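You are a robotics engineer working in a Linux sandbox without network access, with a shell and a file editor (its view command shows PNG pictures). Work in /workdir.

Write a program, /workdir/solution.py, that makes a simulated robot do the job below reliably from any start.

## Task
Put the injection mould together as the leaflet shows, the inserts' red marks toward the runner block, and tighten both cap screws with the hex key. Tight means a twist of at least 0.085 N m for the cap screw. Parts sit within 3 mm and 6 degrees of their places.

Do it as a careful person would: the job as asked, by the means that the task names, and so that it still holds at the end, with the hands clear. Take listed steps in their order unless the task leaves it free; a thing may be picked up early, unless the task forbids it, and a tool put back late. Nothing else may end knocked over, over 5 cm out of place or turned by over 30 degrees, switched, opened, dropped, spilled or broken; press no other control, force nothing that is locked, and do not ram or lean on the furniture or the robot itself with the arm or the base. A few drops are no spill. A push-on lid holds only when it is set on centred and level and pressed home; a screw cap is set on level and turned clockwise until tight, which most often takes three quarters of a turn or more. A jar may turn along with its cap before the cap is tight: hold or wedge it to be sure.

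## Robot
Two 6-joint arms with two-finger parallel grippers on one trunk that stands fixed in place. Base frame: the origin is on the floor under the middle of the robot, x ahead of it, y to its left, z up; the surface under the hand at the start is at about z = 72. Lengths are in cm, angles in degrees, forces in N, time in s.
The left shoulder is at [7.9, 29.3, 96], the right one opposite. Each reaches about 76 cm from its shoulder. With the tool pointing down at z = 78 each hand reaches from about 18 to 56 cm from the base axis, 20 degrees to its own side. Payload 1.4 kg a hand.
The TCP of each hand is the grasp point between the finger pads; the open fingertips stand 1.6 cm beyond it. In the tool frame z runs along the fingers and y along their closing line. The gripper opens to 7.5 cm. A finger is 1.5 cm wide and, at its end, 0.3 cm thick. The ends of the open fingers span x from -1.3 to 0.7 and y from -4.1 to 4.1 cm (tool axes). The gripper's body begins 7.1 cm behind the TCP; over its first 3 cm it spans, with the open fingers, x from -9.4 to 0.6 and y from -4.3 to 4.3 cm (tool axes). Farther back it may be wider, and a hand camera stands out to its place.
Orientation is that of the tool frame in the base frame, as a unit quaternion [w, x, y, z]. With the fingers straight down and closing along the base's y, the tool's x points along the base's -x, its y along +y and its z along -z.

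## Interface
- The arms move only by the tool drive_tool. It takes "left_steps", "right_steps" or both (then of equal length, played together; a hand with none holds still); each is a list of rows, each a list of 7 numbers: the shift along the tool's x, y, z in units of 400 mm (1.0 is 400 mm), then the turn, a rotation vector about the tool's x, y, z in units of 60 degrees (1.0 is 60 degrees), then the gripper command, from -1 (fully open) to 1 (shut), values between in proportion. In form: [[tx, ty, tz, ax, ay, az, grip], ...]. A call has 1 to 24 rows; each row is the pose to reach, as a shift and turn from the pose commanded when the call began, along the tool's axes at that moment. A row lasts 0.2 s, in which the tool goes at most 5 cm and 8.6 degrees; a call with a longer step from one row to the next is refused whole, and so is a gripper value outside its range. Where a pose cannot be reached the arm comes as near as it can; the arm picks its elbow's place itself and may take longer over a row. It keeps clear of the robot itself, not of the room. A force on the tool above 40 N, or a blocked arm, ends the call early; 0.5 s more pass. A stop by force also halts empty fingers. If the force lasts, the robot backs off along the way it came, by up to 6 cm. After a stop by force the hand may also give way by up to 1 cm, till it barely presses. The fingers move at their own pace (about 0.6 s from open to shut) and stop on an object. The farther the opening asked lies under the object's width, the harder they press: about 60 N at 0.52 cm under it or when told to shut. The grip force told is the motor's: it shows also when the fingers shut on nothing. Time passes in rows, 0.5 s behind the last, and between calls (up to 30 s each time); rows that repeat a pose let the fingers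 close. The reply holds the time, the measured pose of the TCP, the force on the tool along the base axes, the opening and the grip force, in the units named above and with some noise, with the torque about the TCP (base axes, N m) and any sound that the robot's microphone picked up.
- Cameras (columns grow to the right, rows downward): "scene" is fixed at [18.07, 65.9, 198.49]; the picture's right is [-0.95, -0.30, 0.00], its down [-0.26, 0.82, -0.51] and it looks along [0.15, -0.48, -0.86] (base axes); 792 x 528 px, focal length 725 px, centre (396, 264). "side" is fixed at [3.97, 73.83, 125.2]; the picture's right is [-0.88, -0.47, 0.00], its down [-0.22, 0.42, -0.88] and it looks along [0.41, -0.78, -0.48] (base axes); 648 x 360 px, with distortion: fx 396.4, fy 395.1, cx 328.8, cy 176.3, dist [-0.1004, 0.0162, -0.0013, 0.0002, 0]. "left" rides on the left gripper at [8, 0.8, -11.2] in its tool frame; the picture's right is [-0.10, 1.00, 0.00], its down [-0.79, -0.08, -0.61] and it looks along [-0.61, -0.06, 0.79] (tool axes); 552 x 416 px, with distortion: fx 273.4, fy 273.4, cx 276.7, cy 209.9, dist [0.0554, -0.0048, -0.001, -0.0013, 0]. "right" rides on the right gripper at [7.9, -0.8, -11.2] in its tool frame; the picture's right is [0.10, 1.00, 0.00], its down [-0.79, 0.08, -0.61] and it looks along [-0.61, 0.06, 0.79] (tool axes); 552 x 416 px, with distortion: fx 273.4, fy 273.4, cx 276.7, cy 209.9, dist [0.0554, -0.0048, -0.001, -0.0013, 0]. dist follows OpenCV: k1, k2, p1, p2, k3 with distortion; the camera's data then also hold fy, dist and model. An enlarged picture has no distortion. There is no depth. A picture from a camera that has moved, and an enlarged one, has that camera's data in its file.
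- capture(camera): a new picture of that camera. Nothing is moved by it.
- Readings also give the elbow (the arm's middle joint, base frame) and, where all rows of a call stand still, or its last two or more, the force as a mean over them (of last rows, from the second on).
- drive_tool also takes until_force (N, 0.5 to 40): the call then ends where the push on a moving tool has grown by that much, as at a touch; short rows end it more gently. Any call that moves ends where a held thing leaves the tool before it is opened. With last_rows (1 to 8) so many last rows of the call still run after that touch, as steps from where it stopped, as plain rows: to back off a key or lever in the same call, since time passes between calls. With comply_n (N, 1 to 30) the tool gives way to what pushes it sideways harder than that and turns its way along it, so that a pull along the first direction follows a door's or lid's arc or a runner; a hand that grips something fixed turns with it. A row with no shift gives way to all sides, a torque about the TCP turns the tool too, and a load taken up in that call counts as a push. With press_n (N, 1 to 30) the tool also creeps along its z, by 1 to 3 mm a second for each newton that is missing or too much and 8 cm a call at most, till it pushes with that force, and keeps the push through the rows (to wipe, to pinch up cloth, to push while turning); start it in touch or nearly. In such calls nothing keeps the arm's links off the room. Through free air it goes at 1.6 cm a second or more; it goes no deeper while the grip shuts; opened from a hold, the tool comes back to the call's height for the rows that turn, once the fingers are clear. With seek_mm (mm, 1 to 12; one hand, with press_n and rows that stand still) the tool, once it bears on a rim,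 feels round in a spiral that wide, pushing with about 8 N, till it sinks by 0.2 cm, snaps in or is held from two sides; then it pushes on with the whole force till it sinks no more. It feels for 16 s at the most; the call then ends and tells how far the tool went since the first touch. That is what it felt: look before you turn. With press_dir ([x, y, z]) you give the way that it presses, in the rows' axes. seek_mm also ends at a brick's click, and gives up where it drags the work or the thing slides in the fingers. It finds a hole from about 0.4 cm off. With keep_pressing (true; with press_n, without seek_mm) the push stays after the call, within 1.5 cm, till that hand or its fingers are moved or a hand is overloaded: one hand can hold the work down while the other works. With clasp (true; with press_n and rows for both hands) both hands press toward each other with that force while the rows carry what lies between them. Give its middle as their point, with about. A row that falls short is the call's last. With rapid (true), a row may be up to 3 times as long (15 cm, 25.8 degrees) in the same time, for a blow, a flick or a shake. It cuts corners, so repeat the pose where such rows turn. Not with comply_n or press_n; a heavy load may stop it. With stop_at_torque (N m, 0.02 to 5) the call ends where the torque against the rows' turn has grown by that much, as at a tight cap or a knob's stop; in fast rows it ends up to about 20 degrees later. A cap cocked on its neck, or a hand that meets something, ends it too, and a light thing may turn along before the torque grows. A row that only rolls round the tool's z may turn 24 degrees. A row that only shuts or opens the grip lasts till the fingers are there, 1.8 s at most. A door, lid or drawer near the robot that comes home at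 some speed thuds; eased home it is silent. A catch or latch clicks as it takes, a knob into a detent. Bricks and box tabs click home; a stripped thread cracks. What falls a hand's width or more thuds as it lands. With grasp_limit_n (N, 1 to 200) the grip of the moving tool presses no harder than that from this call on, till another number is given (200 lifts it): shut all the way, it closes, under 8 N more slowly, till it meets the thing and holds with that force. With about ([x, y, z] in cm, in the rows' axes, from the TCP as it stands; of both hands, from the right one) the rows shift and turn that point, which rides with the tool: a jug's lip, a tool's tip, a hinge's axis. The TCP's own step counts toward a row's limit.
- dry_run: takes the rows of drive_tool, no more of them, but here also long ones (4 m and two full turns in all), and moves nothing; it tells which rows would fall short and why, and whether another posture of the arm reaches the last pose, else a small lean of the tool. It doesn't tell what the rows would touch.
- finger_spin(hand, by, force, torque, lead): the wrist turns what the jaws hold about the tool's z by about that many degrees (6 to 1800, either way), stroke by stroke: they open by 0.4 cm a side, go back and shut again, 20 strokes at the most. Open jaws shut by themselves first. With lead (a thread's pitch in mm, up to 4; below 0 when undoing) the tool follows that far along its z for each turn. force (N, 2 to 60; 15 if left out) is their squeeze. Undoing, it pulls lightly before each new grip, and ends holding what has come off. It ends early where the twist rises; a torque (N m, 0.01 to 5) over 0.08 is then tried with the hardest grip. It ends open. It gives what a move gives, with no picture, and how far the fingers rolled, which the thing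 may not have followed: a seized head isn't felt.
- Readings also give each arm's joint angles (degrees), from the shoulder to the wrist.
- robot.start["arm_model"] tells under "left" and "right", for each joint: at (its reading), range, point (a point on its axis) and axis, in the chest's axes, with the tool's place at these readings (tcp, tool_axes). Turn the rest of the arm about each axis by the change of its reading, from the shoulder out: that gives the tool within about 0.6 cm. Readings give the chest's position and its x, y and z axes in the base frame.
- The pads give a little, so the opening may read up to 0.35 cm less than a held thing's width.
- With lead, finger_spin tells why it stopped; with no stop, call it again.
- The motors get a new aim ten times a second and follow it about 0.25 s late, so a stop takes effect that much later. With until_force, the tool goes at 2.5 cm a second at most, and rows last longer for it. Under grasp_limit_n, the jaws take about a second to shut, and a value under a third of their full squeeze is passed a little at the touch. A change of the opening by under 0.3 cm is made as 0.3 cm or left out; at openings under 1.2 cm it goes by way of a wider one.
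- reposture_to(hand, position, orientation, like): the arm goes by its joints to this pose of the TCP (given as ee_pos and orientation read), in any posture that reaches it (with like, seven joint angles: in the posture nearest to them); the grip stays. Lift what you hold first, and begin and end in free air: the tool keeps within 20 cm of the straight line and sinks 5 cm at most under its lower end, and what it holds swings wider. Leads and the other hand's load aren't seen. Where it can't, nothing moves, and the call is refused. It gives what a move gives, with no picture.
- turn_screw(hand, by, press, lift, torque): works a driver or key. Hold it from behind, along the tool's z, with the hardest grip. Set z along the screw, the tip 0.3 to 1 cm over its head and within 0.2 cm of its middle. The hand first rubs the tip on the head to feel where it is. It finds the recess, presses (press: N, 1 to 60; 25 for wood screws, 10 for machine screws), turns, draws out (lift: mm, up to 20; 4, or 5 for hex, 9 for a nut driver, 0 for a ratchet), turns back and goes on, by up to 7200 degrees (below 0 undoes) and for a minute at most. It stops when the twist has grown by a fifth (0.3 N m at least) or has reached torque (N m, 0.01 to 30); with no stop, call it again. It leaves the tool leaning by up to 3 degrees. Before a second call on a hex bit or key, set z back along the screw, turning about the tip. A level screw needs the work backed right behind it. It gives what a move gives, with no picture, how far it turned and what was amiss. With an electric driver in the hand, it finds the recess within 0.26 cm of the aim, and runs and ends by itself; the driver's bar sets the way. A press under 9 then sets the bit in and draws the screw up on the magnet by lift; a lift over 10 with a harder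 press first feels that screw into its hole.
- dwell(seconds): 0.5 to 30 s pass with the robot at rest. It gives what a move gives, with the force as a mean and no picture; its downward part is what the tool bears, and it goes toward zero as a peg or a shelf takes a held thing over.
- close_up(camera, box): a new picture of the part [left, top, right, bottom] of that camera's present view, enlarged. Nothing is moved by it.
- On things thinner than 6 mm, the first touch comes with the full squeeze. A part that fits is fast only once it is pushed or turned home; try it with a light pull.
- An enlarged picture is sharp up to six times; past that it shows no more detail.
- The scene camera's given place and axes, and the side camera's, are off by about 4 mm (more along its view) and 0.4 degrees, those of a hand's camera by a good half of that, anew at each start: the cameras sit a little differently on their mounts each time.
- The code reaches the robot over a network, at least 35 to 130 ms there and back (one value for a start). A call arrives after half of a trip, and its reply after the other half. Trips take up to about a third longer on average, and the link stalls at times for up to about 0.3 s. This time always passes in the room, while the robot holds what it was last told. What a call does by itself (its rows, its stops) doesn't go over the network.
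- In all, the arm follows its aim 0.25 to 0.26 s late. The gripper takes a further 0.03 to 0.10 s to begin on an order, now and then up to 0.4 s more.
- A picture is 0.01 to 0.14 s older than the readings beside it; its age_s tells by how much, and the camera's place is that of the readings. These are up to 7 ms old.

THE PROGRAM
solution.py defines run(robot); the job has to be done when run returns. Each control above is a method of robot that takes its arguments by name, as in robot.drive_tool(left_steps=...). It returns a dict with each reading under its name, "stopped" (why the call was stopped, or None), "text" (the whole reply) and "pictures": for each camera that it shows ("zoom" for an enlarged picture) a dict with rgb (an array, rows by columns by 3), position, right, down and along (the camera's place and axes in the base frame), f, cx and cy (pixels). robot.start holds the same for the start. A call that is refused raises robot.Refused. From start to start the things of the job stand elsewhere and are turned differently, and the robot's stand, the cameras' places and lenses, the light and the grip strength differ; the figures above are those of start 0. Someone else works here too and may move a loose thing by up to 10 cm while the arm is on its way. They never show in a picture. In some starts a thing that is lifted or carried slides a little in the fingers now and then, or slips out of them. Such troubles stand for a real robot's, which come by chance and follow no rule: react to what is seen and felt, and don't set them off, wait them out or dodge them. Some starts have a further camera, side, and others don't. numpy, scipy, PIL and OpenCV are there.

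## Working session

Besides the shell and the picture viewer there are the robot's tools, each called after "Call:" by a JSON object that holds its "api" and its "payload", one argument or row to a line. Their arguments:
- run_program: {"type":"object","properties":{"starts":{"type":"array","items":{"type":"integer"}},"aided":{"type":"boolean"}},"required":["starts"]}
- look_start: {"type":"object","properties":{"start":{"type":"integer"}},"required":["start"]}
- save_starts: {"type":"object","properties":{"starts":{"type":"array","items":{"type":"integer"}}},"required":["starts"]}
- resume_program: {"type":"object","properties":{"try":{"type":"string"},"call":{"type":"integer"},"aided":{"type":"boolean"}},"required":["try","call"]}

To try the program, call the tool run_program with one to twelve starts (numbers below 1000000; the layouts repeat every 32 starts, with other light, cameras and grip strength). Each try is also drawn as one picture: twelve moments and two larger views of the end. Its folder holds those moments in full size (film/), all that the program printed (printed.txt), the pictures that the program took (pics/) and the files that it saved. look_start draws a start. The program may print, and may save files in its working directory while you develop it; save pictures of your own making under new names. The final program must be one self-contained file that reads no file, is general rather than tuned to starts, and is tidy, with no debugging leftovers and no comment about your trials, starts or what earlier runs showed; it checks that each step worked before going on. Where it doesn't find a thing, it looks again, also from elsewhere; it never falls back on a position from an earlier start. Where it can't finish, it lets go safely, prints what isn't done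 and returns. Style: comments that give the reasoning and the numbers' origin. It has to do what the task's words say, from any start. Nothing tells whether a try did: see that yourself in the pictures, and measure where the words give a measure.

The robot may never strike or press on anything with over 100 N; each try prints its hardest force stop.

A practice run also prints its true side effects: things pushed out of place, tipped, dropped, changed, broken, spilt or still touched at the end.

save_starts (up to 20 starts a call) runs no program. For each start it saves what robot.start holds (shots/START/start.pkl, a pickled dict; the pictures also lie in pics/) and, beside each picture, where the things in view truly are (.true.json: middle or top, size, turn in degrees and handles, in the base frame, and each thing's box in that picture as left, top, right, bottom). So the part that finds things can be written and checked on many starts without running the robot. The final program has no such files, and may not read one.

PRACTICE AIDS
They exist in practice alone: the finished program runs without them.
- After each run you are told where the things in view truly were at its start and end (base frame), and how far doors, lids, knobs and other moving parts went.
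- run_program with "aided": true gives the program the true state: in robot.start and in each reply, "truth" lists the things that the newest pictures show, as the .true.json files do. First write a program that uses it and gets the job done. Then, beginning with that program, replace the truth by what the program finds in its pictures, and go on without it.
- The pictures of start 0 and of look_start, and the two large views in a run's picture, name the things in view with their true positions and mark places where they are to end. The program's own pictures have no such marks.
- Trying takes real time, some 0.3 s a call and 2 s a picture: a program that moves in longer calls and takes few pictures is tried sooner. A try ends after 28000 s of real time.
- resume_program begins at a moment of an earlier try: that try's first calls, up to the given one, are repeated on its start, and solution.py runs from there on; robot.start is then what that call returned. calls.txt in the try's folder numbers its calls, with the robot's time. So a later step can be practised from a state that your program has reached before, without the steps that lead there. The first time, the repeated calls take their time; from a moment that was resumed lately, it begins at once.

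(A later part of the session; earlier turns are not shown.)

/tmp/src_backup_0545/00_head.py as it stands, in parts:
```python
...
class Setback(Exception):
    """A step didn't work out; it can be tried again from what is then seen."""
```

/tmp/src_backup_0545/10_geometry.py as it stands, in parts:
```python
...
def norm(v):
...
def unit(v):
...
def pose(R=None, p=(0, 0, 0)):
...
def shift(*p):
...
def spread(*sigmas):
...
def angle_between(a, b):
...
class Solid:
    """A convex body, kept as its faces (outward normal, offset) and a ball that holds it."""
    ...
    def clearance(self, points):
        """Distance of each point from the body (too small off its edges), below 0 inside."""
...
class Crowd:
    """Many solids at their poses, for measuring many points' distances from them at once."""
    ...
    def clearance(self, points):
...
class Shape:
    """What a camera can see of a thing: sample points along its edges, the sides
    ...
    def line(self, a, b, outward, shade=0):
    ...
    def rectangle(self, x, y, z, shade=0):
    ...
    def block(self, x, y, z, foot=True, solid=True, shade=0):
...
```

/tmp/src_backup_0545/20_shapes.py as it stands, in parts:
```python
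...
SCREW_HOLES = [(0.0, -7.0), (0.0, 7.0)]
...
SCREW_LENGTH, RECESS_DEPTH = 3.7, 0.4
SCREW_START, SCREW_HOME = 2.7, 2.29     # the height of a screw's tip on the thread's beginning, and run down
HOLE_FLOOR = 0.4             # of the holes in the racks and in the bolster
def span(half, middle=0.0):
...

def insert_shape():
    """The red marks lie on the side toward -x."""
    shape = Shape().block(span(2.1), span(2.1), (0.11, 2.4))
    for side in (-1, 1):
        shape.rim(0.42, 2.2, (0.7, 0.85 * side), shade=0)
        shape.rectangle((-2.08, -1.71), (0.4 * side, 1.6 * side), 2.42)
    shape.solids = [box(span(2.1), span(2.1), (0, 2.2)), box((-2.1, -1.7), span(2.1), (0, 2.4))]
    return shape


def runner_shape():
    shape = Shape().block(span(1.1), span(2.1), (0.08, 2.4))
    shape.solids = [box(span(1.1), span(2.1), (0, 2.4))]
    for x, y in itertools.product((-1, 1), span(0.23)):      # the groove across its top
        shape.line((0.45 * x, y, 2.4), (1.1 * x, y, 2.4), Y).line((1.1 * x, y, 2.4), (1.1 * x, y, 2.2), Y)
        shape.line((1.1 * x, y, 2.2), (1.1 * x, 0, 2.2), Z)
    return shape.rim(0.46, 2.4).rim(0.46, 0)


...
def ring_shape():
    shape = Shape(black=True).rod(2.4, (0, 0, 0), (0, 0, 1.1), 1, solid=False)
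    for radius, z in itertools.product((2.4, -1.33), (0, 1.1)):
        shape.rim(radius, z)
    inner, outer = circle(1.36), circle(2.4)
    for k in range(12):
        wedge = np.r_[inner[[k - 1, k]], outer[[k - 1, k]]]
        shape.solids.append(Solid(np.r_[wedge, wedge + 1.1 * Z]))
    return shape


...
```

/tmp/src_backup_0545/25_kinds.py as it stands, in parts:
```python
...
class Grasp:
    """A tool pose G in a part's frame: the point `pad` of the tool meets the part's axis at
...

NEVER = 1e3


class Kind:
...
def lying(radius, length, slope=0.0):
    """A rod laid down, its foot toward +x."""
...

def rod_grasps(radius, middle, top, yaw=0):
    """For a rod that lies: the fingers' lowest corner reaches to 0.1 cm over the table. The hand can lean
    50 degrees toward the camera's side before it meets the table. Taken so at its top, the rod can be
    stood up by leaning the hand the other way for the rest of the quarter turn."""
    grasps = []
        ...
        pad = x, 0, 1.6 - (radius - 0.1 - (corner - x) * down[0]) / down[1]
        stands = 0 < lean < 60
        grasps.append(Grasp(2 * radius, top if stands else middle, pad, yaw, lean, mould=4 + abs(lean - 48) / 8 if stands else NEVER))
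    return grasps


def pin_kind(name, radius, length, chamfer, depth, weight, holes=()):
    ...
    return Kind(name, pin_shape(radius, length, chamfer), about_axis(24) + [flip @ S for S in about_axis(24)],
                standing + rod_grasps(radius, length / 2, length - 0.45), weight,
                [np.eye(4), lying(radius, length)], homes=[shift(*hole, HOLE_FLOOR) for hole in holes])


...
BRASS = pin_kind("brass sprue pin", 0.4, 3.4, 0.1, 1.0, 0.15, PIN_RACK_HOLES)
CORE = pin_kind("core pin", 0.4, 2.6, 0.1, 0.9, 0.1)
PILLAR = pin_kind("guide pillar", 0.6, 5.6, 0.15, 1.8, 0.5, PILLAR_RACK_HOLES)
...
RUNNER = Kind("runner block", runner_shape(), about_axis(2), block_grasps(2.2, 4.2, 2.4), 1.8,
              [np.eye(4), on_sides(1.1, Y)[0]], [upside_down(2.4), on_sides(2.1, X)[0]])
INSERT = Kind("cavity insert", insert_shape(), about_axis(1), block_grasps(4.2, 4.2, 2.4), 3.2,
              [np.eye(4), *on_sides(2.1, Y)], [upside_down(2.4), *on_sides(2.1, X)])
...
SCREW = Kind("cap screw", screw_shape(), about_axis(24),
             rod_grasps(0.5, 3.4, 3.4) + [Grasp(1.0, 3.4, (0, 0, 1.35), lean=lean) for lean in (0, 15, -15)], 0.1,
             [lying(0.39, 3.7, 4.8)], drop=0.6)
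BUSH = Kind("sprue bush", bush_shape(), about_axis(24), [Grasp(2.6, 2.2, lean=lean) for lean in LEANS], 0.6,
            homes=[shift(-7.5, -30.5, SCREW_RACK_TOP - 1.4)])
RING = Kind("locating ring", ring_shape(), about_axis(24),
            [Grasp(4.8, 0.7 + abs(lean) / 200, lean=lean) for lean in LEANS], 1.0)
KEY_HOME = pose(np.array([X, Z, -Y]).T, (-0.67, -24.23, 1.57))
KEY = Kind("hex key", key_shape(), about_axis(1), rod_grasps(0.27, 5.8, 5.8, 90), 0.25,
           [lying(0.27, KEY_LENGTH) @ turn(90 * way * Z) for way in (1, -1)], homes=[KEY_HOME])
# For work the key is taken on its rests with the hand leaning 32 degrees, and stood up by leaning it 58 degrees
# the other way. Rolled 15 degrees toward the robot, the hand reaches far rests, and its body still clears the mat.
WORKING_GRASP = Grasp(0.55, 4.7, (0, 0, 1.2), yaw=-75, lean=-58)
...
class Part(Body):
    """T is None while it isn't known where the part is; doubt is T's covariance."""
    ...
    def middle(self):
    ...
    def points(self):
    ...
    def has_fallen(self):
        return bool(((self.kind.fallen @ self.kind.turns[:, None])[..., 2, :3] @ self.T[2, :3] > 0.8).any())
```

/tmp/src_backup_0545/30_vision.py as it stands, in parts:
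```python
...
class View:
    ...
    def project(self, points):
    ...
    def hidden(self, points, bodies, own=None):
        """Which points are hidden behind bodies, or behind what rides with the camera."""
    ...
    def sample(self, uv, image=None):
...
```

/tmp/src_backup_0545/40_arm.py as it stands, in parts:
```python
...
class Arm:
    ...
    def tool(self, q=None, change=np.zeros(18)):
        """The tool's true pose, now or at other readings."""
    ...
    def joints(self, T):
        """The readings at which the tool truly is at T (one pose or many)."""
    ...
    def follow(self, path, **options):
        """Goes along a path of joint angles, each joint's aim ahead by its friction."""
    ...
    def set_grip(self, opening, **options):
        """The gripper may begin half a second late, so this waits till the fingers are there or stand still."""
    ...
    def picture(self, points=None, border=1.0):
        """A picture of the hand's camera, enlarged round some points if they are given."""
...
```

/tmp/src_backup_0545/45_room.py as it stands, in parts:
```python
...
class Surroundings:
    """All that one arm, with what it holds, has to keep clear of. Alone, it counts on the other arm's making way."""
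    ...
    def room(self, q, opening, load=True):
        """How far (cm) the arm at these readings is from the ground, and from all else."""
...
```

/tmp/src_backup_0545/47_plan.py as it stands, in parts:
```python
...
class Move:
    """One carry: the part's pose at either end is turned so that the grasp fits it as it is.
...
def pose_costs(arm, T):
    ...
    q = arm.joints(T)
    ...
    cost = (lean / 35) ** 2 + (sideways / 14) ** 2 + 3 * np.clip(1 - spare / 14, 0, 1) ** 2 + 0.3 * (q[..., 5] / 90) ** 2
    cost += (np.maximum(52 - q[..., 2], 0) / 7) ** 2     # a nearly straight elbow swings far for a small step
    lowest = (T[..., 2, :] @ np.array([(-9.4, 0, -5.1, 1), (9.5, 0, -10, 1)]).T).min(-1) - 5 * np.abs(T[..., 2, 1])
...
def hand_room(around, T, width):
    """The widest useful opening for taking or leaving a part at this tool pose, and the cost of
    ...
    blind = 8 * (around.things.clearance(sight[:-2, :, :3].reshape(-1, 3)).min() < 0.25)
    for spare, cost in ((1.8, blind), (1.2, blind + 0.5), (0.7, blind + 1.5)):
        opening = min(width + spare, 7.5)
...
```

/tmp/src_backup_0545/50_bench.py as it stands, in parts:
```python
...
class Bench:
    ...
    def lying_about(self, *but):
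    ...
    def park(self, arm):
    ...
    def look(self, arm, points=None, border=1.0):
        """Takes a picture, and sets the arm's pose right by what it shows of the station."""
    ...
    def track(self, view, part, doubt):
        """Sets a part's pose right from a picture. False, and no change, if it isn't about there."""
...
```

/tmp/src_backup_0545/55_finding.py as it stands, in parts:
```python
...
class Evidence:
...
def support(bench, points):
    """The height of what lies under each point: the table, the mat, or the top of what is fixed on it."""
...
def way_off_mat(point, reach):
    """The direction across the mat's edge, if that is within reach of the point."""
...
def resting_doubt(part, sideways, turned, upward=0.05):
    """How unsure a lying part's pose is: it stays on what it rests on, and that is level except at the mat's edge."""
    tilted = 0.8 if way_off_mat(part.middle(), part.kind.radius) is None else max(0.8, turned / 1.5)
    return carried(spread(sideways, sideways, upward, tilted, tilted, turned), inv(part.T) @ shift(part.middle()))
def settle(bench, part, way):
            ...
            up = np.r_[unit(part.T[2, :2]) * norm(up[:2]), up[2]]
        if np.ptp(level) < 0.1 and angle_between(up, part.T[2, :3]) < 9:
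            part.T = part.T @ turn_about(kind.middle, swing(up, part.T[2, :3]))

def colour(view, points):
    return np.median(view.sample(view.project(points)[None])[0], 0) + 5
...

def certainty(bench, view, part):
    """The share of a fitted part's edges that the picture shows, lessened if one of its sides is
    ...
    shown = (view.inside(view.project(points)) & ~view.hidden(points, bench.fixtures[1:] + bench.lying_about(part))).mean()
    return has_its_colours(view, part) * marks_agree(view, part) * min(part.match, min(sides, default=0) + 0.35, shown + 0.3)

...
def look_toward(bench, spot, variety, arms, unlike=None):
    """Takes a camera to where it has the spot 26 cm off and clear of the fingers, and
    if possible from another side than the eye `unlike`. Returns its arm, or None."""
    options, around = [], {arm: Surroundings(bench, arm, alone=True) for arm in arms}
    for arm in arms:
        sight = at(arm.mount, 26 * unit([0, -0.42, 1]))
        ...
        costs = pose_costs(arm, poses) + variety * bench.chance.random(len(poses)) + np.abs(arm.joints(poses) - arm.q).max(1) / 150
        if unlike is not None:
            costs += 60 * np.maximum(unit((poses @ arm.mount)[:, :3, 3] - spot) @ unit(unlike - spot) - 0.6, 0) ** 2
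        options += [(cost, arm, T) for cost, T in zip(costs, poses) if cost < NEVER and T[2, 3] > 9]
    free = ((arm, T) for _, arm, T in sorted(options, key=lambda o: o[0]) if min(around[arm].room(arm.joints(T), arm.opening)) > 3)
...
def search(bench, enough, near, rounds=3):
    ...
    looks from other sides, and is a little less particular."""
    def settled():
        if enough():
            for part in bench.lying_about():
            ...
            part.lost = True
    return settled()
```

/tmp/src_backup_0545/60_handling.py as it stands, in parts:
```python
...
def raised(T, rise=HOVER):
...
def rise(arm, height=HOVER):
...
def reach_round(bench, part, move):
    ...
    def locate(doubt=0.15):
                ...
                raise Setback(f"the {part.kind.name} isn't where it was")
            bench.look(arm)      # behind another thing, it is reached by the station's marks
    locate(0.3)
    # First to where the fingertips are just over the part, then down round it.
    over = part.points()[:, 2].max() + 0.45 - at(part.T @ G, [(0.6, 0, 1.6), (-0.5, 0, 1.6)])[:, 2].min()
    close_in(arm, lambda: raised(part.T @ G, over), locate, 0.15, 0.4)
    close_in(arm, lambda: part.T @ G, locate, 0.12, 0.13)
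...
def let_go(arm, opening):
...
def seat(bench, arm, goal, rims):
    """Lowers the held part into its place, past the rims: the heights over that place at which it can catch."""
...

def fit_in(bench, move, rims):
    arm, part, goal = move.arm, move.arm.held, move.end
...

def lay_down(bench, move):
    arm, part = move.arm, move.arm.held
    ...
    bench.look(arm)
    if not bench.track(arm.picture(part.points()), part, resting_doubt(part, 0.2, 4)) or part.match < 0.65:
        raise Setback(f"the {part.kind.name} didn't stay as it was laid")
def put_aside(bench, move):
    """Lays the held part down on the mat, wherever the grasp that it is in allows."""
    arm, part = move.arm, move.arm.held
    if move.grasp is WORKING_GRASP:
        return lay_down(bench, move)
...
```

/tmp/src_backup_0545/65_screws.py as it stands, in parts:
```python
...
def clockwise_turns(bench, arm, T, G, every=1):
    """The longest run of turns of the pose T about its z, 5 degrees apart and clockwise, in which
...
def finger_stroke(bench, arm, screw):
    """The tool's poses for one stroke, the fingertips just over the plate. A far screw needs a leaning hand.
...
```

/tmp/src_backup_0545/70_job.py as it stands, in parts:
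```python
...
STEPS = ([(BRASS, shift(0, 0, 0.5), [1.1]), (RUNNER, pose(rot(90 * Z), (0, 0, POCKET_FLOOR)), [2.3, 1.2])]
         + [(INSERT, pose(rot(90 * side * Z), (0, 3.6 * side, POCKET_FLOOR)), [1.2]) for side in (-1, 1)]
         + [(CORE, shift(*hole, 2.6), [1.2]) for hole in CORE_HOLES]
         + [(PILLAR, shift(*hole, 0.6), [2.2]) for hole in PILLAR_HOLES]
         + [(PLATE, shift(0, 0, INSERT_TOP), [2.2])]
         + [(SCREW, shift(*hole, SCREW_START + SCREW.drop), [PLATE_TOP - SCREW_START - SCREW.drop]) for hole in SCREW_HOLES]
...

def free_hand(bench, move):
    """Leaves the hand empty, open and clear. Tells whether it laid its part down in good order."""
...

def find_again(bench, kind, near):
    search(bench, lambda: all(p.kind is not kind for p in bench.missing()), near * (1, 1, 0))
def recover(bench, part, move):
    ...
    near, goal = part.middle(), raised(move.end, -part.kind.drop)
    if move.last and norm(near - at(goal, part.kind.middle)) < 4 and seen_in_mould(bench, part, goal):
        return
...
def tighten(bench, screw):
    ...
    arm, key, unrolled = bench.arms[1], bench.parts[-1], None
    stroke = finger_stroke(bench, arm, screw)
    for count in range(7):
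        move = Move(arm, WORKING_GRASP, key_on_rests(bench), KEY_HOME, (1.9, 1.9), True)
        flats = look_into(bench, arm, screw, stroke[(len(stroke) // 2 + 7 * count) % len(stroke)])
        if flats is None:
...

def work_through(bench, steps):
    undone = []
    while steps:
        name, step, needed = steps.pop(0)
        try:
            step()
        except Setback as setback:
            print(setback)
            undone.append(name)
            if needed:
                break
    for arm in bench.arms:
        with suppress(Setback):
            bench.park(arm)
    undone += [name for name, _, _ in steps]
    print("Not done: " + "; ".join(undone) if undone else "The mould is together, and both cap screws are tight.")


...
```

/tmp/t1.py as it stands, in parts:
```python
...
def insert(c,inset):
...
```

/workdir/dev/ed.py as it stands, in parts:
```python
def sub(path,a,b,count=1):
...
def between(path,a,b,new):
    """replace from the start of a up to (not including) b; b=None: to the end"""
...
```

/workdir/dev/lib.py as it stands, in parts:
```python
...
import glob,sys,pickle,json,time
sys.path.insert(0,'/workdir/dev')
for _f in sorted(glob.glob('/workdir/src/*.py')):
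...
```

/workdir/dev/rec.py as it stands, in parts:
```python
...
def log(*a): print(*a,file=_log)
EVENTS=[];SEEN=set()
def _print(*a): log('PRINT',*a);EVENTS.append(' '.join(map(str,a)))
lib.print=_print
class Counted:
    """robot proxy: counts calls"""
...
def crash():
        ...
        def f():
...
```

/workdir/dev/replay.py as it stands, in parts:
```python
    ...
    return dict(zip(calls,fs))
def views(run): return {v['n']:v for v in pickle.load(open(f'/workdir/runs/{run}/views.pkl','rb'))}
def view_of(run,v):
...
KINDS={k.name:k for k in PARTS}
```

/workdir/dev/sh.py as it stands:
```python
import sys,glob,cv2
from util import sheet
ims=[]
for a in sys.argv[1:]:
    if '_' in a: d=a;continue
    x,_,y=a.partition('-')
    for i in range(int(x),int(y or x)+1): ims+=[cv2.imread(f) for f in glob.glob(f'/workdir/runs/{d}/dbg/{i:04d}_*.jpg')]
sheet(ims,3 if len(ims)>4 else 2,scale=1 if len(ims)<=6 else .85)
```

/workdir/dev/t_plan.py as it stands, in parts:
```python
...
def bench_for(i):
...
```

```bash
cd /workdir && cat > /tmp/e1.py <<'E'
import sys; sys.path.insert(0,'/workdir/dev')
from ed import *
# --- shapes
between('src/20_shapes.py','def insert_shape():','    for x, y in itertools.product((-1, 1), span(0.23)):','''def block_shape(x, y, top):
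    """Half its length and width, and the height of its face. Its foot has a chamfer of 0.12 cm."""
    shape = Shape().block(span(x), span(y), (0.12, 2.4)).rectangle(span(x - 0.12), span(y - 0.12), 0)
    shape.solids = [Solid([(a, b, z) for inset, z in ((0.12, 0), (0, 0.12), (0, top)) for a in span(x - inset) for b in span(y - inset)])]
    return shape


def insert_shape():
    """The red marks lie on a ledge on the side toward -x."""
    shape = block_shape(2.1, 2.1, 2.2)
    for side in (-1, 1):
        shape.rim(0.42, 2.2, (0.7, 0.85 * side), shade=0)
        shape.rectangle((-2.08, -1.71), (0.4 * side, 1.6 * side), 2.42)
    shape.solids.append(box((-2.1, -1.7), span(2.1), (0.12, 2.4)))
    return shape


def runner_shape():
    shape = block_shape(1.1, 2.1, 2.4)
''')
sub('src/20_shapes.py','''.rod(2.4, (0, 0, 0), (0, 0, 1.1), 1, solid=False)
    for radius, z in itertools.product((2.4, -1.33), (0, 1.1)):
        shape.rim(radius, z)''','''.rod(2.4, (0, 0, 0), (0, 0, 1.1), solid=False)
    for radius, z in itertools.product((2.4, -1.33), (0, 1.1)):
        shape.rim(radius, z, shade=0)''')
# --- kinds
sub('src/25_kinds.py','def rod_grasps(radius, middle, top, yaw=0):','def rod_grasps(radius, middle, top=None, yaw=0, cost=0.0):')
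sub('src/25_kinds.py','''        stands = 0 < lean < 60
        grasps.append(Grasp(2 * radius, top if stands else middle, pad, yaw, lean, mould=4 + abs(lean - 48) / 8 if stands else NEVER))''',
'''        stands = top is not None and 0 < lean < 60
        grasps.append(Grasp(2 * radius, top if stands else middle, pad, yaw, lean, cost, 4 + abs(lean - 48) / 8 if stands else NEVER))''')
sub('src/25_kinds.py','''NEVER = 1e3
''','''NEVER = 1e3
OFF_MIDDLE = 4      # the cost of taking a rod near its end, as it has to be where something lies beside its middle
''')
sub('src/25_kinds.py','''def rod_grasps(''','''def leaning(radius, length):
    """A rod that has fallen against something."""
    return [shift(0, 0, length / 2 * np.sin(slope * RAD)) @ lying(radius * np.cos(slope * RAD), length, slope) for slope in (22, 42, 62)]


def rod_grasps(''')
sub('src/25_kinds.py','''                standing + rod_grasps(radius, length / 2, length - 0.45), weight,
                [np.eye(4), lying(radius, length)], homes=[shift(*hole, HOLE_FLOOR) for hole in holes])''',
'''                standing + rod_grasps(radius, length / 2, length - 0.45) + rod_grasps(radius, length - 0.5, cost=OFF_MIDDLE), weight,
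                [np.eye(4), lying(radius, length)], leaning(radius, length), [shift(*hole, HOLE_FLOOR) for hole in holes])''')
sub('src/25_kinds.py','''             rod_grasps(0.5, 3.4, 3.4) + [Grasp(1.0, 3.4, (0, 0, 1.35), lean=lean) for lean in (0, 15, -15)], 0.1,
             [lying(0.39, 3.7, 4.8)], drop=0.6)''','''             rod_grasps(0.5, 3.4, 3.4) + [Grasp(1.0, 3.4, (0, 0, 1.35), lean=lean) for lean in (0, 15, -15)]
             + rod_grasps(0.3, 2.0, cost=OFF_MIDDLE) + rod_grasps(0.3, 0.8, cost=OFF_MIDDLE), 0.1,
             [lying(0.39, 3.7, 4.8)], leaning(0.3, 3.7), drop=0.6)''')
sub('src/25_kinds.py','''rod_grasps(0.27, 5.8, 5.8, 90), 0.25,''','''rod_grasps(0.27, 5.8, yaw=90) + rod_grasps(0.27, 2.5, yaw=90, cost=OFF_MIDDLE), 0.25,''')
between('src/25_kinds.py','# For work the key is taken','PARTS = ','''# For work the key is taken on its rests with the hand leaning about 30 degrees, and stood up by leaning it the other
# way. Rolled toward the robot, the hand reaches rests that are farther off, and its body still clears the mat.
WORKING_GRASPS = [Grasp(0.55, 4.7, (0, 0, 1.2), yaw, lean) for yaw, lean in ((-75, -58), (-70, -62), (-65, -62), (-62, -66))]
''')
sub('src/25_kinds.py','''        return bool(((self.kind.fallen @ self.kind.turns[:, None])[..., 2, :3] @ self.T[2, :3] > 0.8).any())''',
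'''        return (self.kind.ups @ self.T[2, :3]).argmax() >= len(self.kind.rests) * len(self.kind.turns)''')
# --- plan
sub('src/47_plan.py','(np.maximum(52 - q[..., 2], 0) / 7) ** 2 ','(np.maximum(60 - q[..., 2], 0) / 6) ** 2 ')
sub('src/47_plan.py','((1.8, blind), (1.2, blind + 0.5), (0.7, blind + 1.5))','((1.8, blind), (1.2, blind + 1), (0.7, blind + 4))')
# --- finding
sub('src/55_finding.py','''    """How unsure a lying part's pose is: it stays on what it rests on, and that is level except at the mat's edge."""
    tilted = 0.8 if way_off_mat(part.middle(), part.kind.radius) is None else max(0.8, turned / 1.5)''',
'''    """How unsure a lying part's pose is: it stays on what it rests on, and that is level except at the mat's edge."""
    tilted = 0.8 if way_off_mat(part.middle(), part.kind.radius) is None and not part.has_fallen() else max(0.8, turned / 1.5)''')
sub('src/55_finding.py','''        if np.ptp(level) < 0.1 and angle_between(up, part.T[2, :3]) < 9:''','''        if np.ptp(level) < 0.1 and angle_between(up, part.T[2, :3]) < 9 and not (kind.round and part.has_fallen()):''')
between('src/55_finding.py','def colour(view, points):','def certainty(','''def colours(view, points):
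    return view.sample(view.project(points)[None])[0] + 5


def has_its_colours(view, part):
    """Copper and brass are warm; pins, screws and key nearly black, and so is the ring unless it mirrors the light.
    Steel is grey, though its sides may mirror the mat's green."""
    inside = np.concatenate([s.centre + k * (s.corners - s.centre) for s in part.shape.solids for k in (0.2, 0.5, 0.8)])
    samples = colours(view, at(part.T, inside))
    red, green, blue = np.median(samples, 0)
    if part.kind in (BRASS, RUNNER):
        return red > 1.35 * blue
    dark = red + green + blue < 2.1 * np.median(view.rgb[::8, ::8])
    grey = (samples @ (0.57, -1, 0.57) > 0).mean() > 0.25 or part.shape.polished
    return red < 1.35 * blue and (dark if part.kind in (CORE, SCREW, KEY) else grey or dark and part.kind is RING)


def marks_agree(view, part):
    """Whether an insert's red marks show where its pose has them, and nowhere if it has them turned away."""
    if part.kind is not INSERT:
        return True
    marks = at(part.T, [(-1.9, y, 2.42) for y in (-1.3, -1, -0.7, 0.7, 1, 1.3)])
    facing = unit(view.T[:3, 3] - marks.mean(0)) @ part.T[:3, 2]
    if facing < 0:
        red, green, _ = colours(view, at(part.T, list(itertools.product(*[np.linspace(-2, 2, 21)] * 2, np.linspace(0.1, 2.3, 8))))).T
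        return (red > 1.4 * green).mean() < 0.002
    marks = marks[view.inside(view.project(marks)) & ~view.hidden(marks, [])]
    return facing < 0.3 or len(marks) < 3 or np.median(colours(view, marks) @ (1, -1.1, 0)) > 0


''')
sub('src/55_finding.py','''    return has_its_colours(view, part) * marks_agree(view, part) * min(part.match, min(sides, default=0) + 0.35, shown + 0.3)''',
'''    likely = has_its_colours(view, part) and marks_agree(view, part) and (part.kind is not INSERT or part.T[2, 2] > 0.8 or part.lost)
    return likely * min(part.match, min(sides, default=0) + 0.35, shown + 0.3)''')
sub('src/55_finding.py','''    """Takes a camera to where it has the spot 26 cm off and clear of the fingers, and
    if possible from another side than the eye `unlike`. Returns its arm, or None."""
    options, around = [], {arm: Surroundings(bench, arm, alone=True) for arm in arms}
''','''    """Takes a camera to where it has the spot 26 cm off and clear of the fingers, if possible with
    nothing in between and from another side than the eye `unlike`. Returns its arm, or None."""
    options, around = [], {arm: Surroundings(bench, arm, alone=True) for arm in arms}
    screens = Crowd([(s, b.T) for b in bench.fixtures[1:] + bench.lying_about() for s in b.shape.solids
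                     if s.clearance(at(inv(b.T), spot)) > 0.3])
''')
sub('src/55_finding.py','''        if unlike is not None:
            costs += 60 * np.maximum(unit((poses @ arm.mount)[:, :3, 3] - spot) @ unit(unlike - spot) - 0.6, 0) ** 2
''','''        ways = unit((poses @ arm.mount)[:, :3, 3] - spot)
        costs += 6 * np.any([screens.clearance(spot + far * ways) < 0.1 for far in np.arange(0.5, 6, 0.5)], 0)
        if unlike is not None:
            costs += 60 * np.maximum(ways @ unit(unlike - spot) - 0.6, 0) ** 2
''')
sub('src/55_finding.py','''    def settled():
        if enough():''','''    def settled(last=False):
        if enough() or last:''')
sub('src/55_finding.py','''    return settled()''','''    return settled(last=True)''')
# --- handling
sub('src/60_handling.py','''            bench.look(arm)      # behind another thing, it is reached by the station's marks
    locate(0.3)
''','''            bench.look(arm)      # behind another thing, it is reached by the station's marks
        return view
    if not marks_agree(locate(0.3), part):
        raise Setback(f"the {part.kind.name} lies another way round")
''')
between('src/60_handling.py','def fit_in(','def lay_down(','''def seen_seated(bench, view, part, goal, doubt):
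    """Fits a part that is in the mould. It can't be deeper than its seat, whatever the picture says."""
    seen = bench.track(view, part, doubt) and marks_agree(view, part)
    part.T = raised(part.T, np.clip(goal[2, 3] - part.T[2, 3], 0, 0.3))
    return seen


def fit_in(bench, move, rims):
    arm, part, goal = move.arm, move.arm.held, move.end
    bench.go(arm, raised(goal, rims[0] + 2) @ inv(arm.grasp))
    bench.look(arm)
    seat(bench, arm, goal, rims)
    let_go(arm, move.opening[1])
    bench.look(arm)
    part.T = goal = raised(goal, -part.kind.drop)
    seen = seen_seated(bench, bench.look(arm, part.points(), 1.5), part, goal, spread(0.03, 0.03, 0.2, 0.5, 0.5, 0.7))
    if not seen or norm(part.T[:3, 3] - goal[:3, 3]) > 0.25:
        raise Setback(f"the {part.kind.name} isn't in its place")


''')
sub('src/60_handling.py','''    if not bench.track(arm.picture(part.points()), part, resting_doubt(part, 0.2, 4)) or part.match < 0.65:''',
'''    view = arm.picture(part.points())
    if not bench.track(view, part, resting_doubt(part, 0.2, 4)) or part.match < 0.65 or not marks_agree(view, part):''')
sub('src/60_handling.py','if move.grasp is WORKING_GRASP:','if move.grasp in WORKING_GRASPS:')
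# --- job
between('src/70_job.py','def free_hand(','def find_again(','''def open_hand(bench, arm, opening):
    """Leaves the hand empty, open and clear. What it holds isn't let fall, but lowered onto what is under it."""
    with suppress(Setback):
        if arm.held is not None:
            skin = at(arm.tool() @ arm.grasp, arm.held.kind.skin)
            arm.follow(arm.line(raised(arm.tool(), (support(bench, skin) - skin[:, 2]).max()), 0.6))
            arm.held.T = arm.tool() @ arm.grasp
    arm.held = None
    with suppress(Setback):
        arm.set_grip(opening)
        if min(Surroundings(bench, arm).room(arm.q, arm.opening)) < 2.5:
            rise(arm)


def free_hand(bench, move):
    """Tells whether the hand, in getting free, laid its part down in good order."""
    if move.arm.held is not None:
        try:
            rise(move.arm)
            put_aside(bench, move)
            return True
        except Setback as setback:
            print(setback)
    open_hand(bench, move.arm, max(move.opening))
    return False


def seen_in_mould(bench, part, goal):
    """Looks from another side whether a part is in its place after all, or has stuck on its way in."""
    part.T, points, fits = None, at(goal, part.kind.points), []
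    arm = look_toward(bench, at(goal, part.kind.middle), 2.5, bench.arms)
    if arm is None or not bench.look(arm).located:
        return False
    view = bench.look(arm, np.r_[points, points + 2 * Z], 1.5)
    for height in (0, 0.6, 1.2, 1.8):
        part.T = raised(goal, height)
        if seen_seated(bench, view, part, goal, spread(0.05, 0.05, 0.3, 2, 2, 2)) and part.match > 0.65:
            fits.append((part.match - 0.06 * height, part.T))
    if fits:
        part.T = max(fits, key=lambda f: f[0])[1]
    return bool(fits)


''')
sub('src/70_job.py','''    if move.last and norm(near''','''    if move.last and part.kind is not KEY and norm(near''')
sub('src/70_job.py','''    stroke = finger_stroke(bench, arm, screw)
    for count in range(7):
        move = Move(arm, WORKING_GRASP, key_on_rests''','''    stroke = finger_stroke(bench, arm, screw)
    grasp = max(WORKING_GRASPS, key=lambda g: min(arm.joints(KEY_HOME @ g.G)[2], 55))      # the first with the elbow well bent
    for count in range(7):
        move = Move(arm, grasp, key_on_rests''')
between('src/70_job.py','def work_through(','    undone += [name','''def work_through(bench, steps):
    undone = []
    while steps:
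        name, step, needed = steps.pop(0)
        try:
            step()
        except Exception as trouble:      # whatever it was, the hands have to be left empty and clear
            print(trouble)
            undone.append(name)
            for arm in bench.arms:
                open_hand(bench, arm, min(arm.opening + 1.2, 7.5))
            if needed:
                break
    for arm in bench.arms:
        with suppress(Setback):
            bench.park(arm)
''')
sub('dev/rec.py','''def _print(*a): log('PRINT',*a);''','''def _print(*a):
    if a and isinstance(a[0],Exception) and not isinstance(a[0],Setback): a=(crash(),)
    log('PRINT',*a);''')
E
./p /tmp/e1.py && ./p - <<'E'
import sys; sys.path.insert(0,'/workdir/dev')
from t_plan import *
for k in (BRASS,CORE,PILLAR,RUNNER,INSERT,SCREW,KEY): print(k.name,len(k.grasps),len(k.lies),len(k.fallen),len(k.points),len(k.skin))
for i in (1,2,4,7,9,21,27,12,0,23):
    b,O=bench_for(i)
    for p in b.parts: p.T=None
    b.parts=[]
    for kind,g,_ in STEPS:
        p=Part(kind,raised(g,-kind.drop));p.fitted=True;b.parts.append(p)
    arm=b.arms[1]
    g=max(WORKING_GRASPS, key=lambda g: min(arm.joints(KEY_HOME @ g.G)[2], 55))
    out=[]
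    for s in SCREW_HOLES:
        out.append([len(clockwise_turns(b,arm,pose(rot(a*Z),(*s,SCREW_HOME+SCREW_LENGTH-.4)),g.G,12)) for a in (-20,0,20)])
    print(i,O,WORKING_GRASPS.index(g),arm.joints(KEY_HOME@g.G),out,hand_room(Surroundings(b,arm,alone=True),KEY_HOME@g.G,.55))
E
bash dev/rep.sh 040 8
```

```text
brass sprue pin 34 16 90 53 275
core pin 34 16 90 53 244
guide pillar 34 20 114 55 452
runner block 144 55 55 62 212
cavity insert 144 132 132 76 396
cap screw 45 30 90 76 439
hex key 28 142 0 53 855
1 [ 44.5 -24.5  72.8] 1 [-47.11  70.53  57.27  61.67  32.74 -35.07] [[23, 27, 31], [31, 23, 27]] (np.float64(0.0), 2.35)
2 [ 44.5 -14.5  72.8] 0 [-37.63  59.85  81.13  49.38  33.62 -44.91] [[32, 24, 28], [29, 33, 25]] (np.float64(0.0), 2.35)
4 [ 44.5 -19.5  72.8] 0 [-42.48  67.62  64.88  60.95  32.62 -39.24] [[33, 25, 29], [30, 34, 26]] (np.float64(0.0), 2.35)
7 [44.5 -4.5 72.8] 0 [-25.7   49.45 103.35  29.44  34.94 -59.28] [[29, 33, 25], [26, 30, 22]] (np.float64(0.0), 2.35)
9 [ 49.5 -14.5  72.8] 0 [-33.95  67.78  64.21  55.92  34.2  -49.28] [[32, 24, 28], [29, 33, 25]] (np.float64(0.0), 2.35)
21 [49.5 -9.5 72.8] 0 [-28.67  61.01  78.37  44.92  34.77 -55.66] [[31, 23, 27], [27, 31, 23]] (np.float64(0.0), 2.35)
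27 [ 39.5 -24.5  72.8] 0 [-51.12  70.05  60.25  68.24  30.23 -29.51] [[22, 26, 30], [30, 22, 26]] (np.float64(0.0), 2.35)
12 [ 39.5 -19.5  72.8] 0 [-46.96  60.84  79.49  55.83  31.47 -34.13] [[32, 24, 28], [29, 33, 25]] (np.float64(0.0), 2.35)
0 [ 39.5 -14.5  72.8] 0 [-42.03  53.99  94.    45.19  32.72 -39.76] [[31, 23, 27], [28, 32, 24]] (np.float64(0.0), 2.35)
23 [39.5 -4.5 72.8] 0 [-29.36  44.02 115.63  25.13  34.71 -54.81] [[28, 32, 24], [26, 30, 34]] (np.float64(0.0), 2.35)
## 1 END t 2622.7 cpu 179.4 calls 2173 survey 156.2
  3x   [19] no free way for the right arm
     [19] the fingers didn't close on the hex key
     [19] the right hand doesn't get to its place
     [19] the fingers didn't close on the hex key
  3x   [19] no free way for the right arm
     [19] a cap screw couldn't be tightened
  5x   [20] no free way for the right arm
     [20] the hex key isn't where it was
## 15 END t 2322.4 cpu 136.7 calls 1704 survey 412.3
     [14] the cap screw isn't held as it should be
     [21] The mould is together, and both cap screws are tight.
## 18 END t 2363.2 cpu 171.1 calls 1501 survey 319.2
     [2] the runner block didn't stay as it was laid
     [3] the cavity insert isn't where it was
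     [4] the cavity insert isn't where it was
     [6] the core pin isn't in its place
     [8] the core pin isn't where it was
     [8] no core pin is to be found
     [8] Not done: fitting a core pin; fitting a guide pillar; fitting a guide pillar; fitting a gu
## 2 END t 2389.2 cpu 136.2 calls 1804 survey 474.9
     [7] the core pin isn't where it was
     [21] The mould is together, and both cap screws are tight.
## 21 END t 2347.3 cpu 137.3 calls 1822 survey 290.8
     [3] the cavity insert isn't where it was
     [19] the hex key has missed the screw
     [21] The mould is together, and both cap screws are tight.
## 26 END t 2493.7 cpu 146.8 calls 1650 survey 667.2
  2x   [17] the sprue bush isn't in its place
## 27 END t 1259.6 cpu 91.21 calls 912 survey 275.5
     [7] no free way for the left arm
     [15] the cap screw is out of reach
     [15] Not done: fitting a cap screw; running the cap screws down; fitting a sprue bush; fitting 
## 28 END t 1869.2 cpu 111.2 calls 1393 survey 252.7
     [16] the right arm is caught on something
     [21] The mould is together, and both cap screws are tight.
## 3 END t 2119.6 cpu 140.6 calls 1595 survey 268.7
  2x   [15] the cap screw isn't where it was
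     [21] The mould is together, and both cap screws are tight.
## 5 END t 2418.6 cpu 183.5 calls 2139 survey 250.6
     [4] the cavity insert isn't where it was
  11x   [6] the core pin doesn't go in
     [6] the core pin couldn't be brought to its place
     [6] Not done: fitting a core pin; fitting a core pin; fitting a core pin; fitting a guide pill
## 7 END t 2470.4 cpu 121.2 calls 1675 survey 677.8
     [18] the locating ring isn't in its place
     [21] The mould is together, and both cap screws are tight.
## 9 END t 1999.1 cpu 108.1 calls 1532 survey 184.4
     [14] the cap screw isn't where it was
     [21] The mould is together, and both cap screws are tight.
```

```bash
cd /workdir && ./p - <<'E'
import sys; sys.path.insert(0,'/workdir/dev')
from ed import *
sub('src/70_job.py','''    part.T, points, fits = None, at(goal, part.kind.points), []
    arm = look_toward(bench, at(goal, part.kind.middle), 2.5, bench.arms)
    if arm is None or not bench.look(arm).located:
        return False
''','''    arm = look_toward(bench, at(goal, part.kind.middle), 2.5, bench.arms)
    if arm is None or not bench.look(arm).located:
        return False
    part.T, points, fits = None, at(goal, part.kind.points), []
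''')
from lib import *
from replay import *
import os
for run in sorted(glob.glob('runs/040_*')):
    run=os.path.basename(run)
    if not os.path.exists(f'runs/{run}/views.pkl'): continue
    bad=[];n_=0;badc=[]
    for n,v in views(run).items():
        if v['kind']=='cavity insert' and v['ok'] and v['match']>.7 and not v['held']:
            w=view_of(run,v);p=Part(INSERT,v['P']);n_+=1
            if not marks_agree(w,p): bad.append((n,round(v['match'],2),round(v['P'][2,2],1)))
            if not has_its_colours(w,p): badc.append(n)
    print(run,n_,'marks',bad,'colour',badc)
E
```

```text
040_start1 34 marks [(155, 0.73, np.float64(1.0)), (156, 0.73, np.float64(1.0)), (158, 0.71, np.float64(1.0)), (217, 0.71, np.float64(1.0)), (218, 0.73, np.float64(1.0)), (222, 0.71, np.float64(1.0))] colour []
040_start15 68 marks [(7, 0.75, np.float64(1.0)), (8, 0.74, np.float64(1.0)), (39, 0.7, np.float64(-0.2)), (40, 0.71, np.float64(-0.3)), (62, 0.76, np.float64(1.0)), (63, 0.76, np.float64(1.0)), (64, 0.74, np.float64(1.0)), (65, 0.74, np.float64(1.0)), (66, 0.76, np.float64(1.0)), (67, 0.76, np.float64(1.0)), (233, 0.77, np.float64(1.0)), (234, 0.76, np.float64(1.0)), (236, 0.7, np.float64(1.0)), (237, 0.76, np.float64(1.0)), (238, 0.77, np.float64(1.0)), (295, 0.76, np.float64(1.0)), (296, 0.76, np.float64(1.0)), (297, 0.76, np.float64(1.0)), (298, 0.76, np.float64(1.0)), (302, 0.76, np.float64(1.0)), (303, 0.77, np.float64(1.0)), (304, 0.75, np.float64(1.0)), (305, 0.7, np.float64(1.0)), (306, 0.76, np.float64(1.0)), (307, 0.75, np.float64(1.0)), (454, 0.73, np.float64(1.0)), (455, 0.74, np.float64(1.0)), (456, 0.75, np.float64(1.0)), (457, 0.75, np.float64(1.0)), (458, 0.7, np.float64(1.0)), (626, 0.71, np.float64(1.0)), (628, 0.75, np.float64(1.0))] colour [60, 61, 293,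 294, 300, 301]
040_start18 95 marks [(6, 0.74, np.float64(1.0)), (7, 0.74, np.float64(1.0)), (133, 0.73, np.float64(-0.3)), (210, 0.75, np.float64(1.0)), (219, 0.75, np.float64(1.0)), (361, 0.77, np.float64(0.0)), (362, 0.76, np.float64(0.0)), (363, 0.85, np.float64(-0.0)), (364, 0.73, np.float64(-0.0)), (377, 0.78, np.float64(0.0)), (378, 0.78, np.float64(0.0)), (386, 0.79, np.float64(-0.0)), (387, 0.82, np.float64(-0.0)), (691, 0.86, np.float64(-1.0)), (692, 0.8, np.float64(-1.0)), (694, 0.82, np.float64(-1.0)), (695, 0.74, np.float64(1.0)), (696, 0.74, np.float64(1.0)), (698, 0.83, np.float64(-1.0)), (726, 0.72, np.float64(1.0)), (727, 0.71, np.float64(1.0)), (728, 0.7, np.float64(1.0)), (732, 0.91, np.float64(-1.0)), (733, 0.91, np.float64(-1.0)), (736, 0.84, np.float64(-1.0)), (737, 0.87, np.float64(-1.0)), (738, 0.9, np.float64(-1.0)), (739, 0.89, np.float64(-1.0)), (743, 0.71, np.float64(1.0)), (747, 0.91, np.float64(-1.0)), (751, 0.9, np.float64(-1.0)), (756, 0.71, np.float64(1.0)), (760, 0.88, np.float64(-1.0)), (761, 0.74, np.float64(-1.0)), (764, 0.87, np.float64(-1.0)), (798, 0.99, np.float64(-1.0)), (799, 0.98, np.float64(-1.0)), (800, 0.98, np.float64(-1.0)), (801, 0.98, np.float64(-1.0)), (802, 0.98, np.float64(-1.0)), (803, 0.98, np.float64(-1.0)), (804, 0.98, np.float64(-1.0)), (805, 0.99, np.float64(-1.0)), (811, 0.89, np.float64(0.0)), (837, 0.9, np.float64(-0.0)), (841, 0.88, np.float64(0.0)), (843, 0.9, np.float64(0.0))] colour [133]
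040_start2 36 marks [(359, 0.72, np.float64(1.0)), (360, 0.72, np.float64(1.0)), (362, 0.71, np.float64(1.0)), (656, 0.71, np.float64(1.0)), (658, 0.71, np.float64(1.0))] colour []
040_start21 75 marks [(643, 0.72, np.float64(1.0)), (644, 0.73, np.float64(1.0)), (645, 0.72, np.float64(1.0)), (646, 0.73, np.float64(1.0)), (648, 0.72, np.float64(1.0)), (649, 0.71, np.float64(1.0)), (800, 0.7, np.float64(1.0)), (898, 0.91, np.float64(-1.0)), (899, 0.91, np.float64(-1.0)), (900, 0.91, np.float64(-1.0)), (901, 0.9, np.float64(-1.0)), (902, 0.89, np.float64(-1.0)), (903, 0.89, np.float64(-1.0)), (904, 0.79, np.float64(1.0)), (905, 0.8, np.float64(1.0)), (906, 0.89, np.float64(-1.0)), (907, 0.91, np.float64(-1.0)), (908, 0.8, np.float64(1.0)), (909, 0.81, np.float64(1.0)), (910, 0.71, np.float64(1.0)), (911, 0.71, np.float64(1.0)), (915, 0.86, np.float64(-1.0)), (916, 0.78, np.float64(-1.0)), (917, 0.83, np.float64(-1.0)), (918, 0.81, np.float64(-1.0)), (919, 0.84, np.float64(-1.0)), (920, 0.77, np.float64(-1.0)), (921, 0.83, np.float64(-1.0)), (922, 0.78, np.float64(-1.0)), (923, 0.8, np.float64(1.0))] colour [927]
040_start26 39 marks [] colour []
040_start27 31 marks [(22, 0.74, np.float64(1.0)), (23, 0.75, np.float64(1.0)), (26, 0.71, np.float64(1.0)), (27, 0.72, np.float64(1.0)), (289, 0.74, np.float64(1.0)), (290, 0.71, np.float64(1.0)), (292, 0.71, np.float64(1.0)), (293, 0.71, np.float64(1.0))] colour []
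040_start28 81 marks [(24, 0.74, np.float64(1.0)), (25, 0.74, np.float64(1.0)), (26, 0.73, np.float64(1.0)), (27, 0.73, np.float64(1.0)), (533, 0.75, np.float64(1.0)), (534, 0.75, np.float64(1.0)), (535, 0.77, np.float64(1.0)), (536, 0.78, np.float64(1.0)), (545, 0.77, np.float64(1.0)), (546, 0.77, np.float64(1.0)), (547, 0.74, np.float64(1.0)), (548, 0.75, np.float64(1.0)), (578, 0.73, np.float64(1.0)), (579, 0.74, np.float64(1.0)), (582, 0.73, np.float64(1.0)), (583, 0.73, np.float64(1.0))] colour [20, 21]
040_start3 41 marks [(467, 0.73, np.float64(-0.2)), (614, 0.77, np.float64(1.0)), (615, 0.76, np.float64(1.0)), (616, 0.76, np.float64(1.0)), (617, 0.75, np.float64(1.0)), (618, 0.75, np.float64(1.0)), (619, 0.75, np.float64(1.0))] colour [612, 613, 614, 615]
040_start5 75 marks [(137, 0.7, np.float64(1.0)), (163, 0.76, np.float64(1.0)), (164, 0.76, np.float64(1.0)), (895, 0.74, np.float64(1.0)), (896, 0.73, np.float64(1.0)), (897, 0.75, np.float64(1.0)), (898, 0.74, np.float64(1.0)), (900, 0.74, np.float64(1.0)), (1114, 0.74, np.float64(1.0)), (1115, 0.74, np.float64(1.0)), (1116, 0.74, np.float64(1.0)), (1117, 0.74, np.float64(1.0)), (1119, 0.72, np.float64(1.0)), (1120, 0.87, np.float64(-1.0)), (1121, 0.94, np.float64(-1.0)), (1124, 0.96, np.float64(-1.0)), (1125, 0.96, np.float64(-1.0)), (1129, 0.74, np.float64(1.0)), (1130, 0.71, np.float64(1.0)), (1131, 0.74, np.float64(1.0)), (1135, 0.94, np.float64(-1.0)), (1136, 0.83, np.float64(-1.0)), (1137, 0.96, np.float64(-1.0)), (1138, 0.83, np.float64(-1.0)), (1140, 1.0, np.float64(-1.0)), (1141, 1.0, np.float64(-1.0)), (1142, 1.0, np.float64(-1.0)), (1143, 1.0, np.float64(-1.0)), (1144, 1.0, np.float64(-1.0)), (1150, 0.88, np.float64(0.0))] colour []
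040_start7 22 marks [(20, 0.73, np.float64(1.0)), (21, 0.73, np.float64(1.0))] colour []
040_start9 49 marks [(246, 0.7, np.float64(1.0)), (426, 0.78, np.float64(1.0)), (427, 0.78, np.float64(1.0)), (491, 0.72, np.float64(1.0)), (492, 0.78, np.float64(1.0)), (493, 0.73, np.float64(1.0)), (494, 0.76, np.float64(1.0)), (495, 0.71, np.float64(1.0)), (496, 0.75, np.float64(1.0))] colour []
```

```bash
cd /workdir && ./p dev/sh.py 040_start15 60 293 300 040_start28 20 040_start3 612 040_start21 927 && ./p - <<'E'
import sys; sys.path.insert(0,'/workdir/dev')
from lib import *
from replay import *
for run,ns in (('040_start15',(60,293,300)),('040_start28',(20,)),('040_start3',(612,)),('040_start21',(927,))):
    for n in ns:
        v=views(run)[n];w=view_of(run,v);p=Part(INSERT,v['P'])
        inside = np.concatenate([s.centre + k * (s.corners - s.centre) for s in p.shape.solids for k in (0.2, 0.5, 0.8)])
        s=colours(w,at(p.T,inside));print(run,n,v['match'],np.median(s,0),np.percentile(s[:,1]/(s[:,0]+s[:,2]),[10,25,50,75]))
E
```

```text
040_start15 60 0.9514348785871964 [153.95 114.93  98.01] [0.5  0.5  0.51 0.62]
040_start15 293 0.9882121807465619 [151.76 111.84  95.5 ] [0.5  0.5  0.51 0.62]
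040_start15 300 0.9493392070484582 [151.11 112.09  95.89] [0.5  0.5  0.5  0.62]
040_start28 20 0.9234042553191489 [147.9  106.93 106.98] [0.5  0.5  0.51 0.62]
040_start3 612 0.9433551198257081 [213.71 107.52  95.53] [0.39 0.5  0.5  0.63]
040_start21 927 0.8466386554621849 [84.99 60.07 61.4 ] [0.4  0.51 0.51 0.52]
```

View /tmp/a.png

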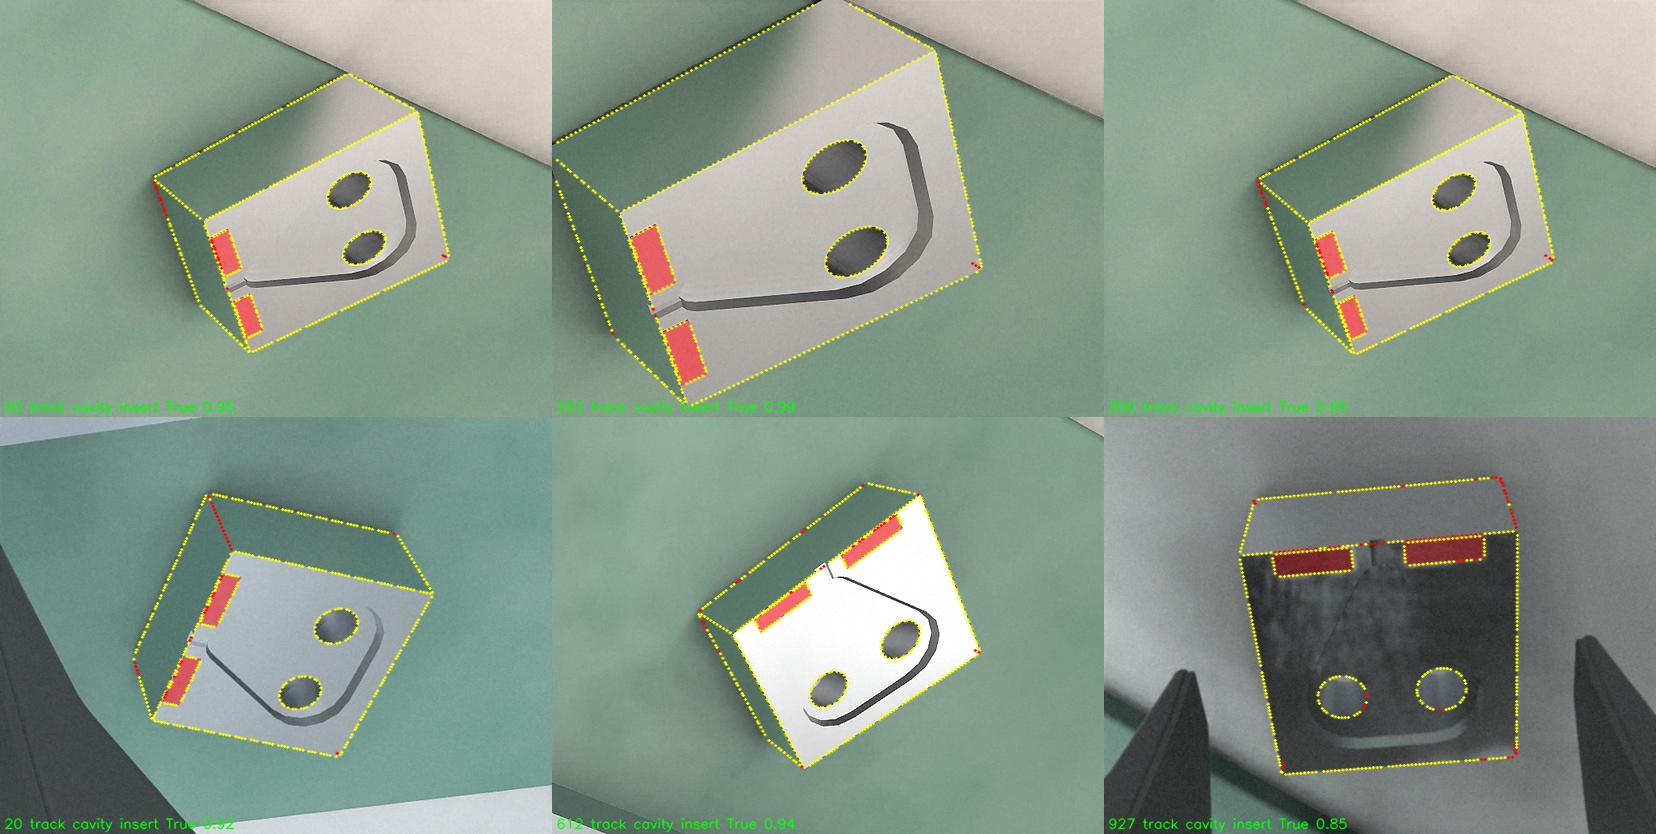

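```bash
cd /workdir && ./p - <<'E'
import sys; sys.path.insert(0,'/workdir/dev')
from ed import *
between('src/55_finding.py','    samples = colours(view, at(part.T, inside))','def marks_agree','''    red, green, blue = colours(view, at(part.T, inside)).T
    warm = np.median(red / blue) > 1.35
    if warm or part.kind in (BRASS, RUNNER):
        return warm and part.kind in (BRASS, RUNNER)
    dark = np.median(red + green + blue) < 2.1 * np.median(view.rgb[::8, ::8])
    grey = (green < 0.57 * (red + blue)).mean() > 0.25 or part.shape.polished
    return dark if part.kind in (CORE, SCREW, KEY) else grey or dark and part.kind is RING


''')
from lib import *
from replay import *
import os,collections
C=collections.Counter();bad=collections.defaultdict(list)
for run in sorted(glob.glob('runs/040_*')):
    run=os.path.basename(run)
    if not os.path.exists(f'runs/{run}/views.pkl'): continue
    V=views(run)
    for n,v in V.items():
        if v['kind'] and v['ok'] and v['match']>.83 and not v['held'] and (n<700 or v['kind']=='cavity insert' or n%3==0):
            w=view_of(run,v);p=Part(KINDS[v['kind']],v['P']);C[v['kind']]+=1
            if not has_its_colours(w,p): bad[v['kind']].append((run[9:],n))
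print(C)
for k,b in bad.items(): print(k,len(b),b[:40])
E
```

```text
Counter({'cavity insert': 363, 'core pin': 241, 'cap screw': 227, 'guide pillar': 157, 'hex key': 135, 'runner block': 120, 'mould plate': 87, 'brass sprue pin': 75, 'locating ring': 62, 'sprue bush': 22})
hex key 11 [('1', 750), ('1', 768), ('1', 804), ('1', 807), ('1', 819), ('1', 1086), ('1', 1125), ('1', 1233), ('1', 1236), ('1', 1626), ('1', 1635)]
core pin 14 [('18', 903), ('18', 909), ('18', 915), ('18', 960), ('21', 41), ('26', 1056), ('26', 1059), ('5', 1242), ('5', 1545), ('5', 1548), ('5', 1551), ('7', 230), ('7', 243), ('7', 256)]
```

```bash
cd /workdir && ./p dev/sh.py 040_start1 750 1086 1626 040_start21 41 040_start7 230 256
```

```text
(no output)
```

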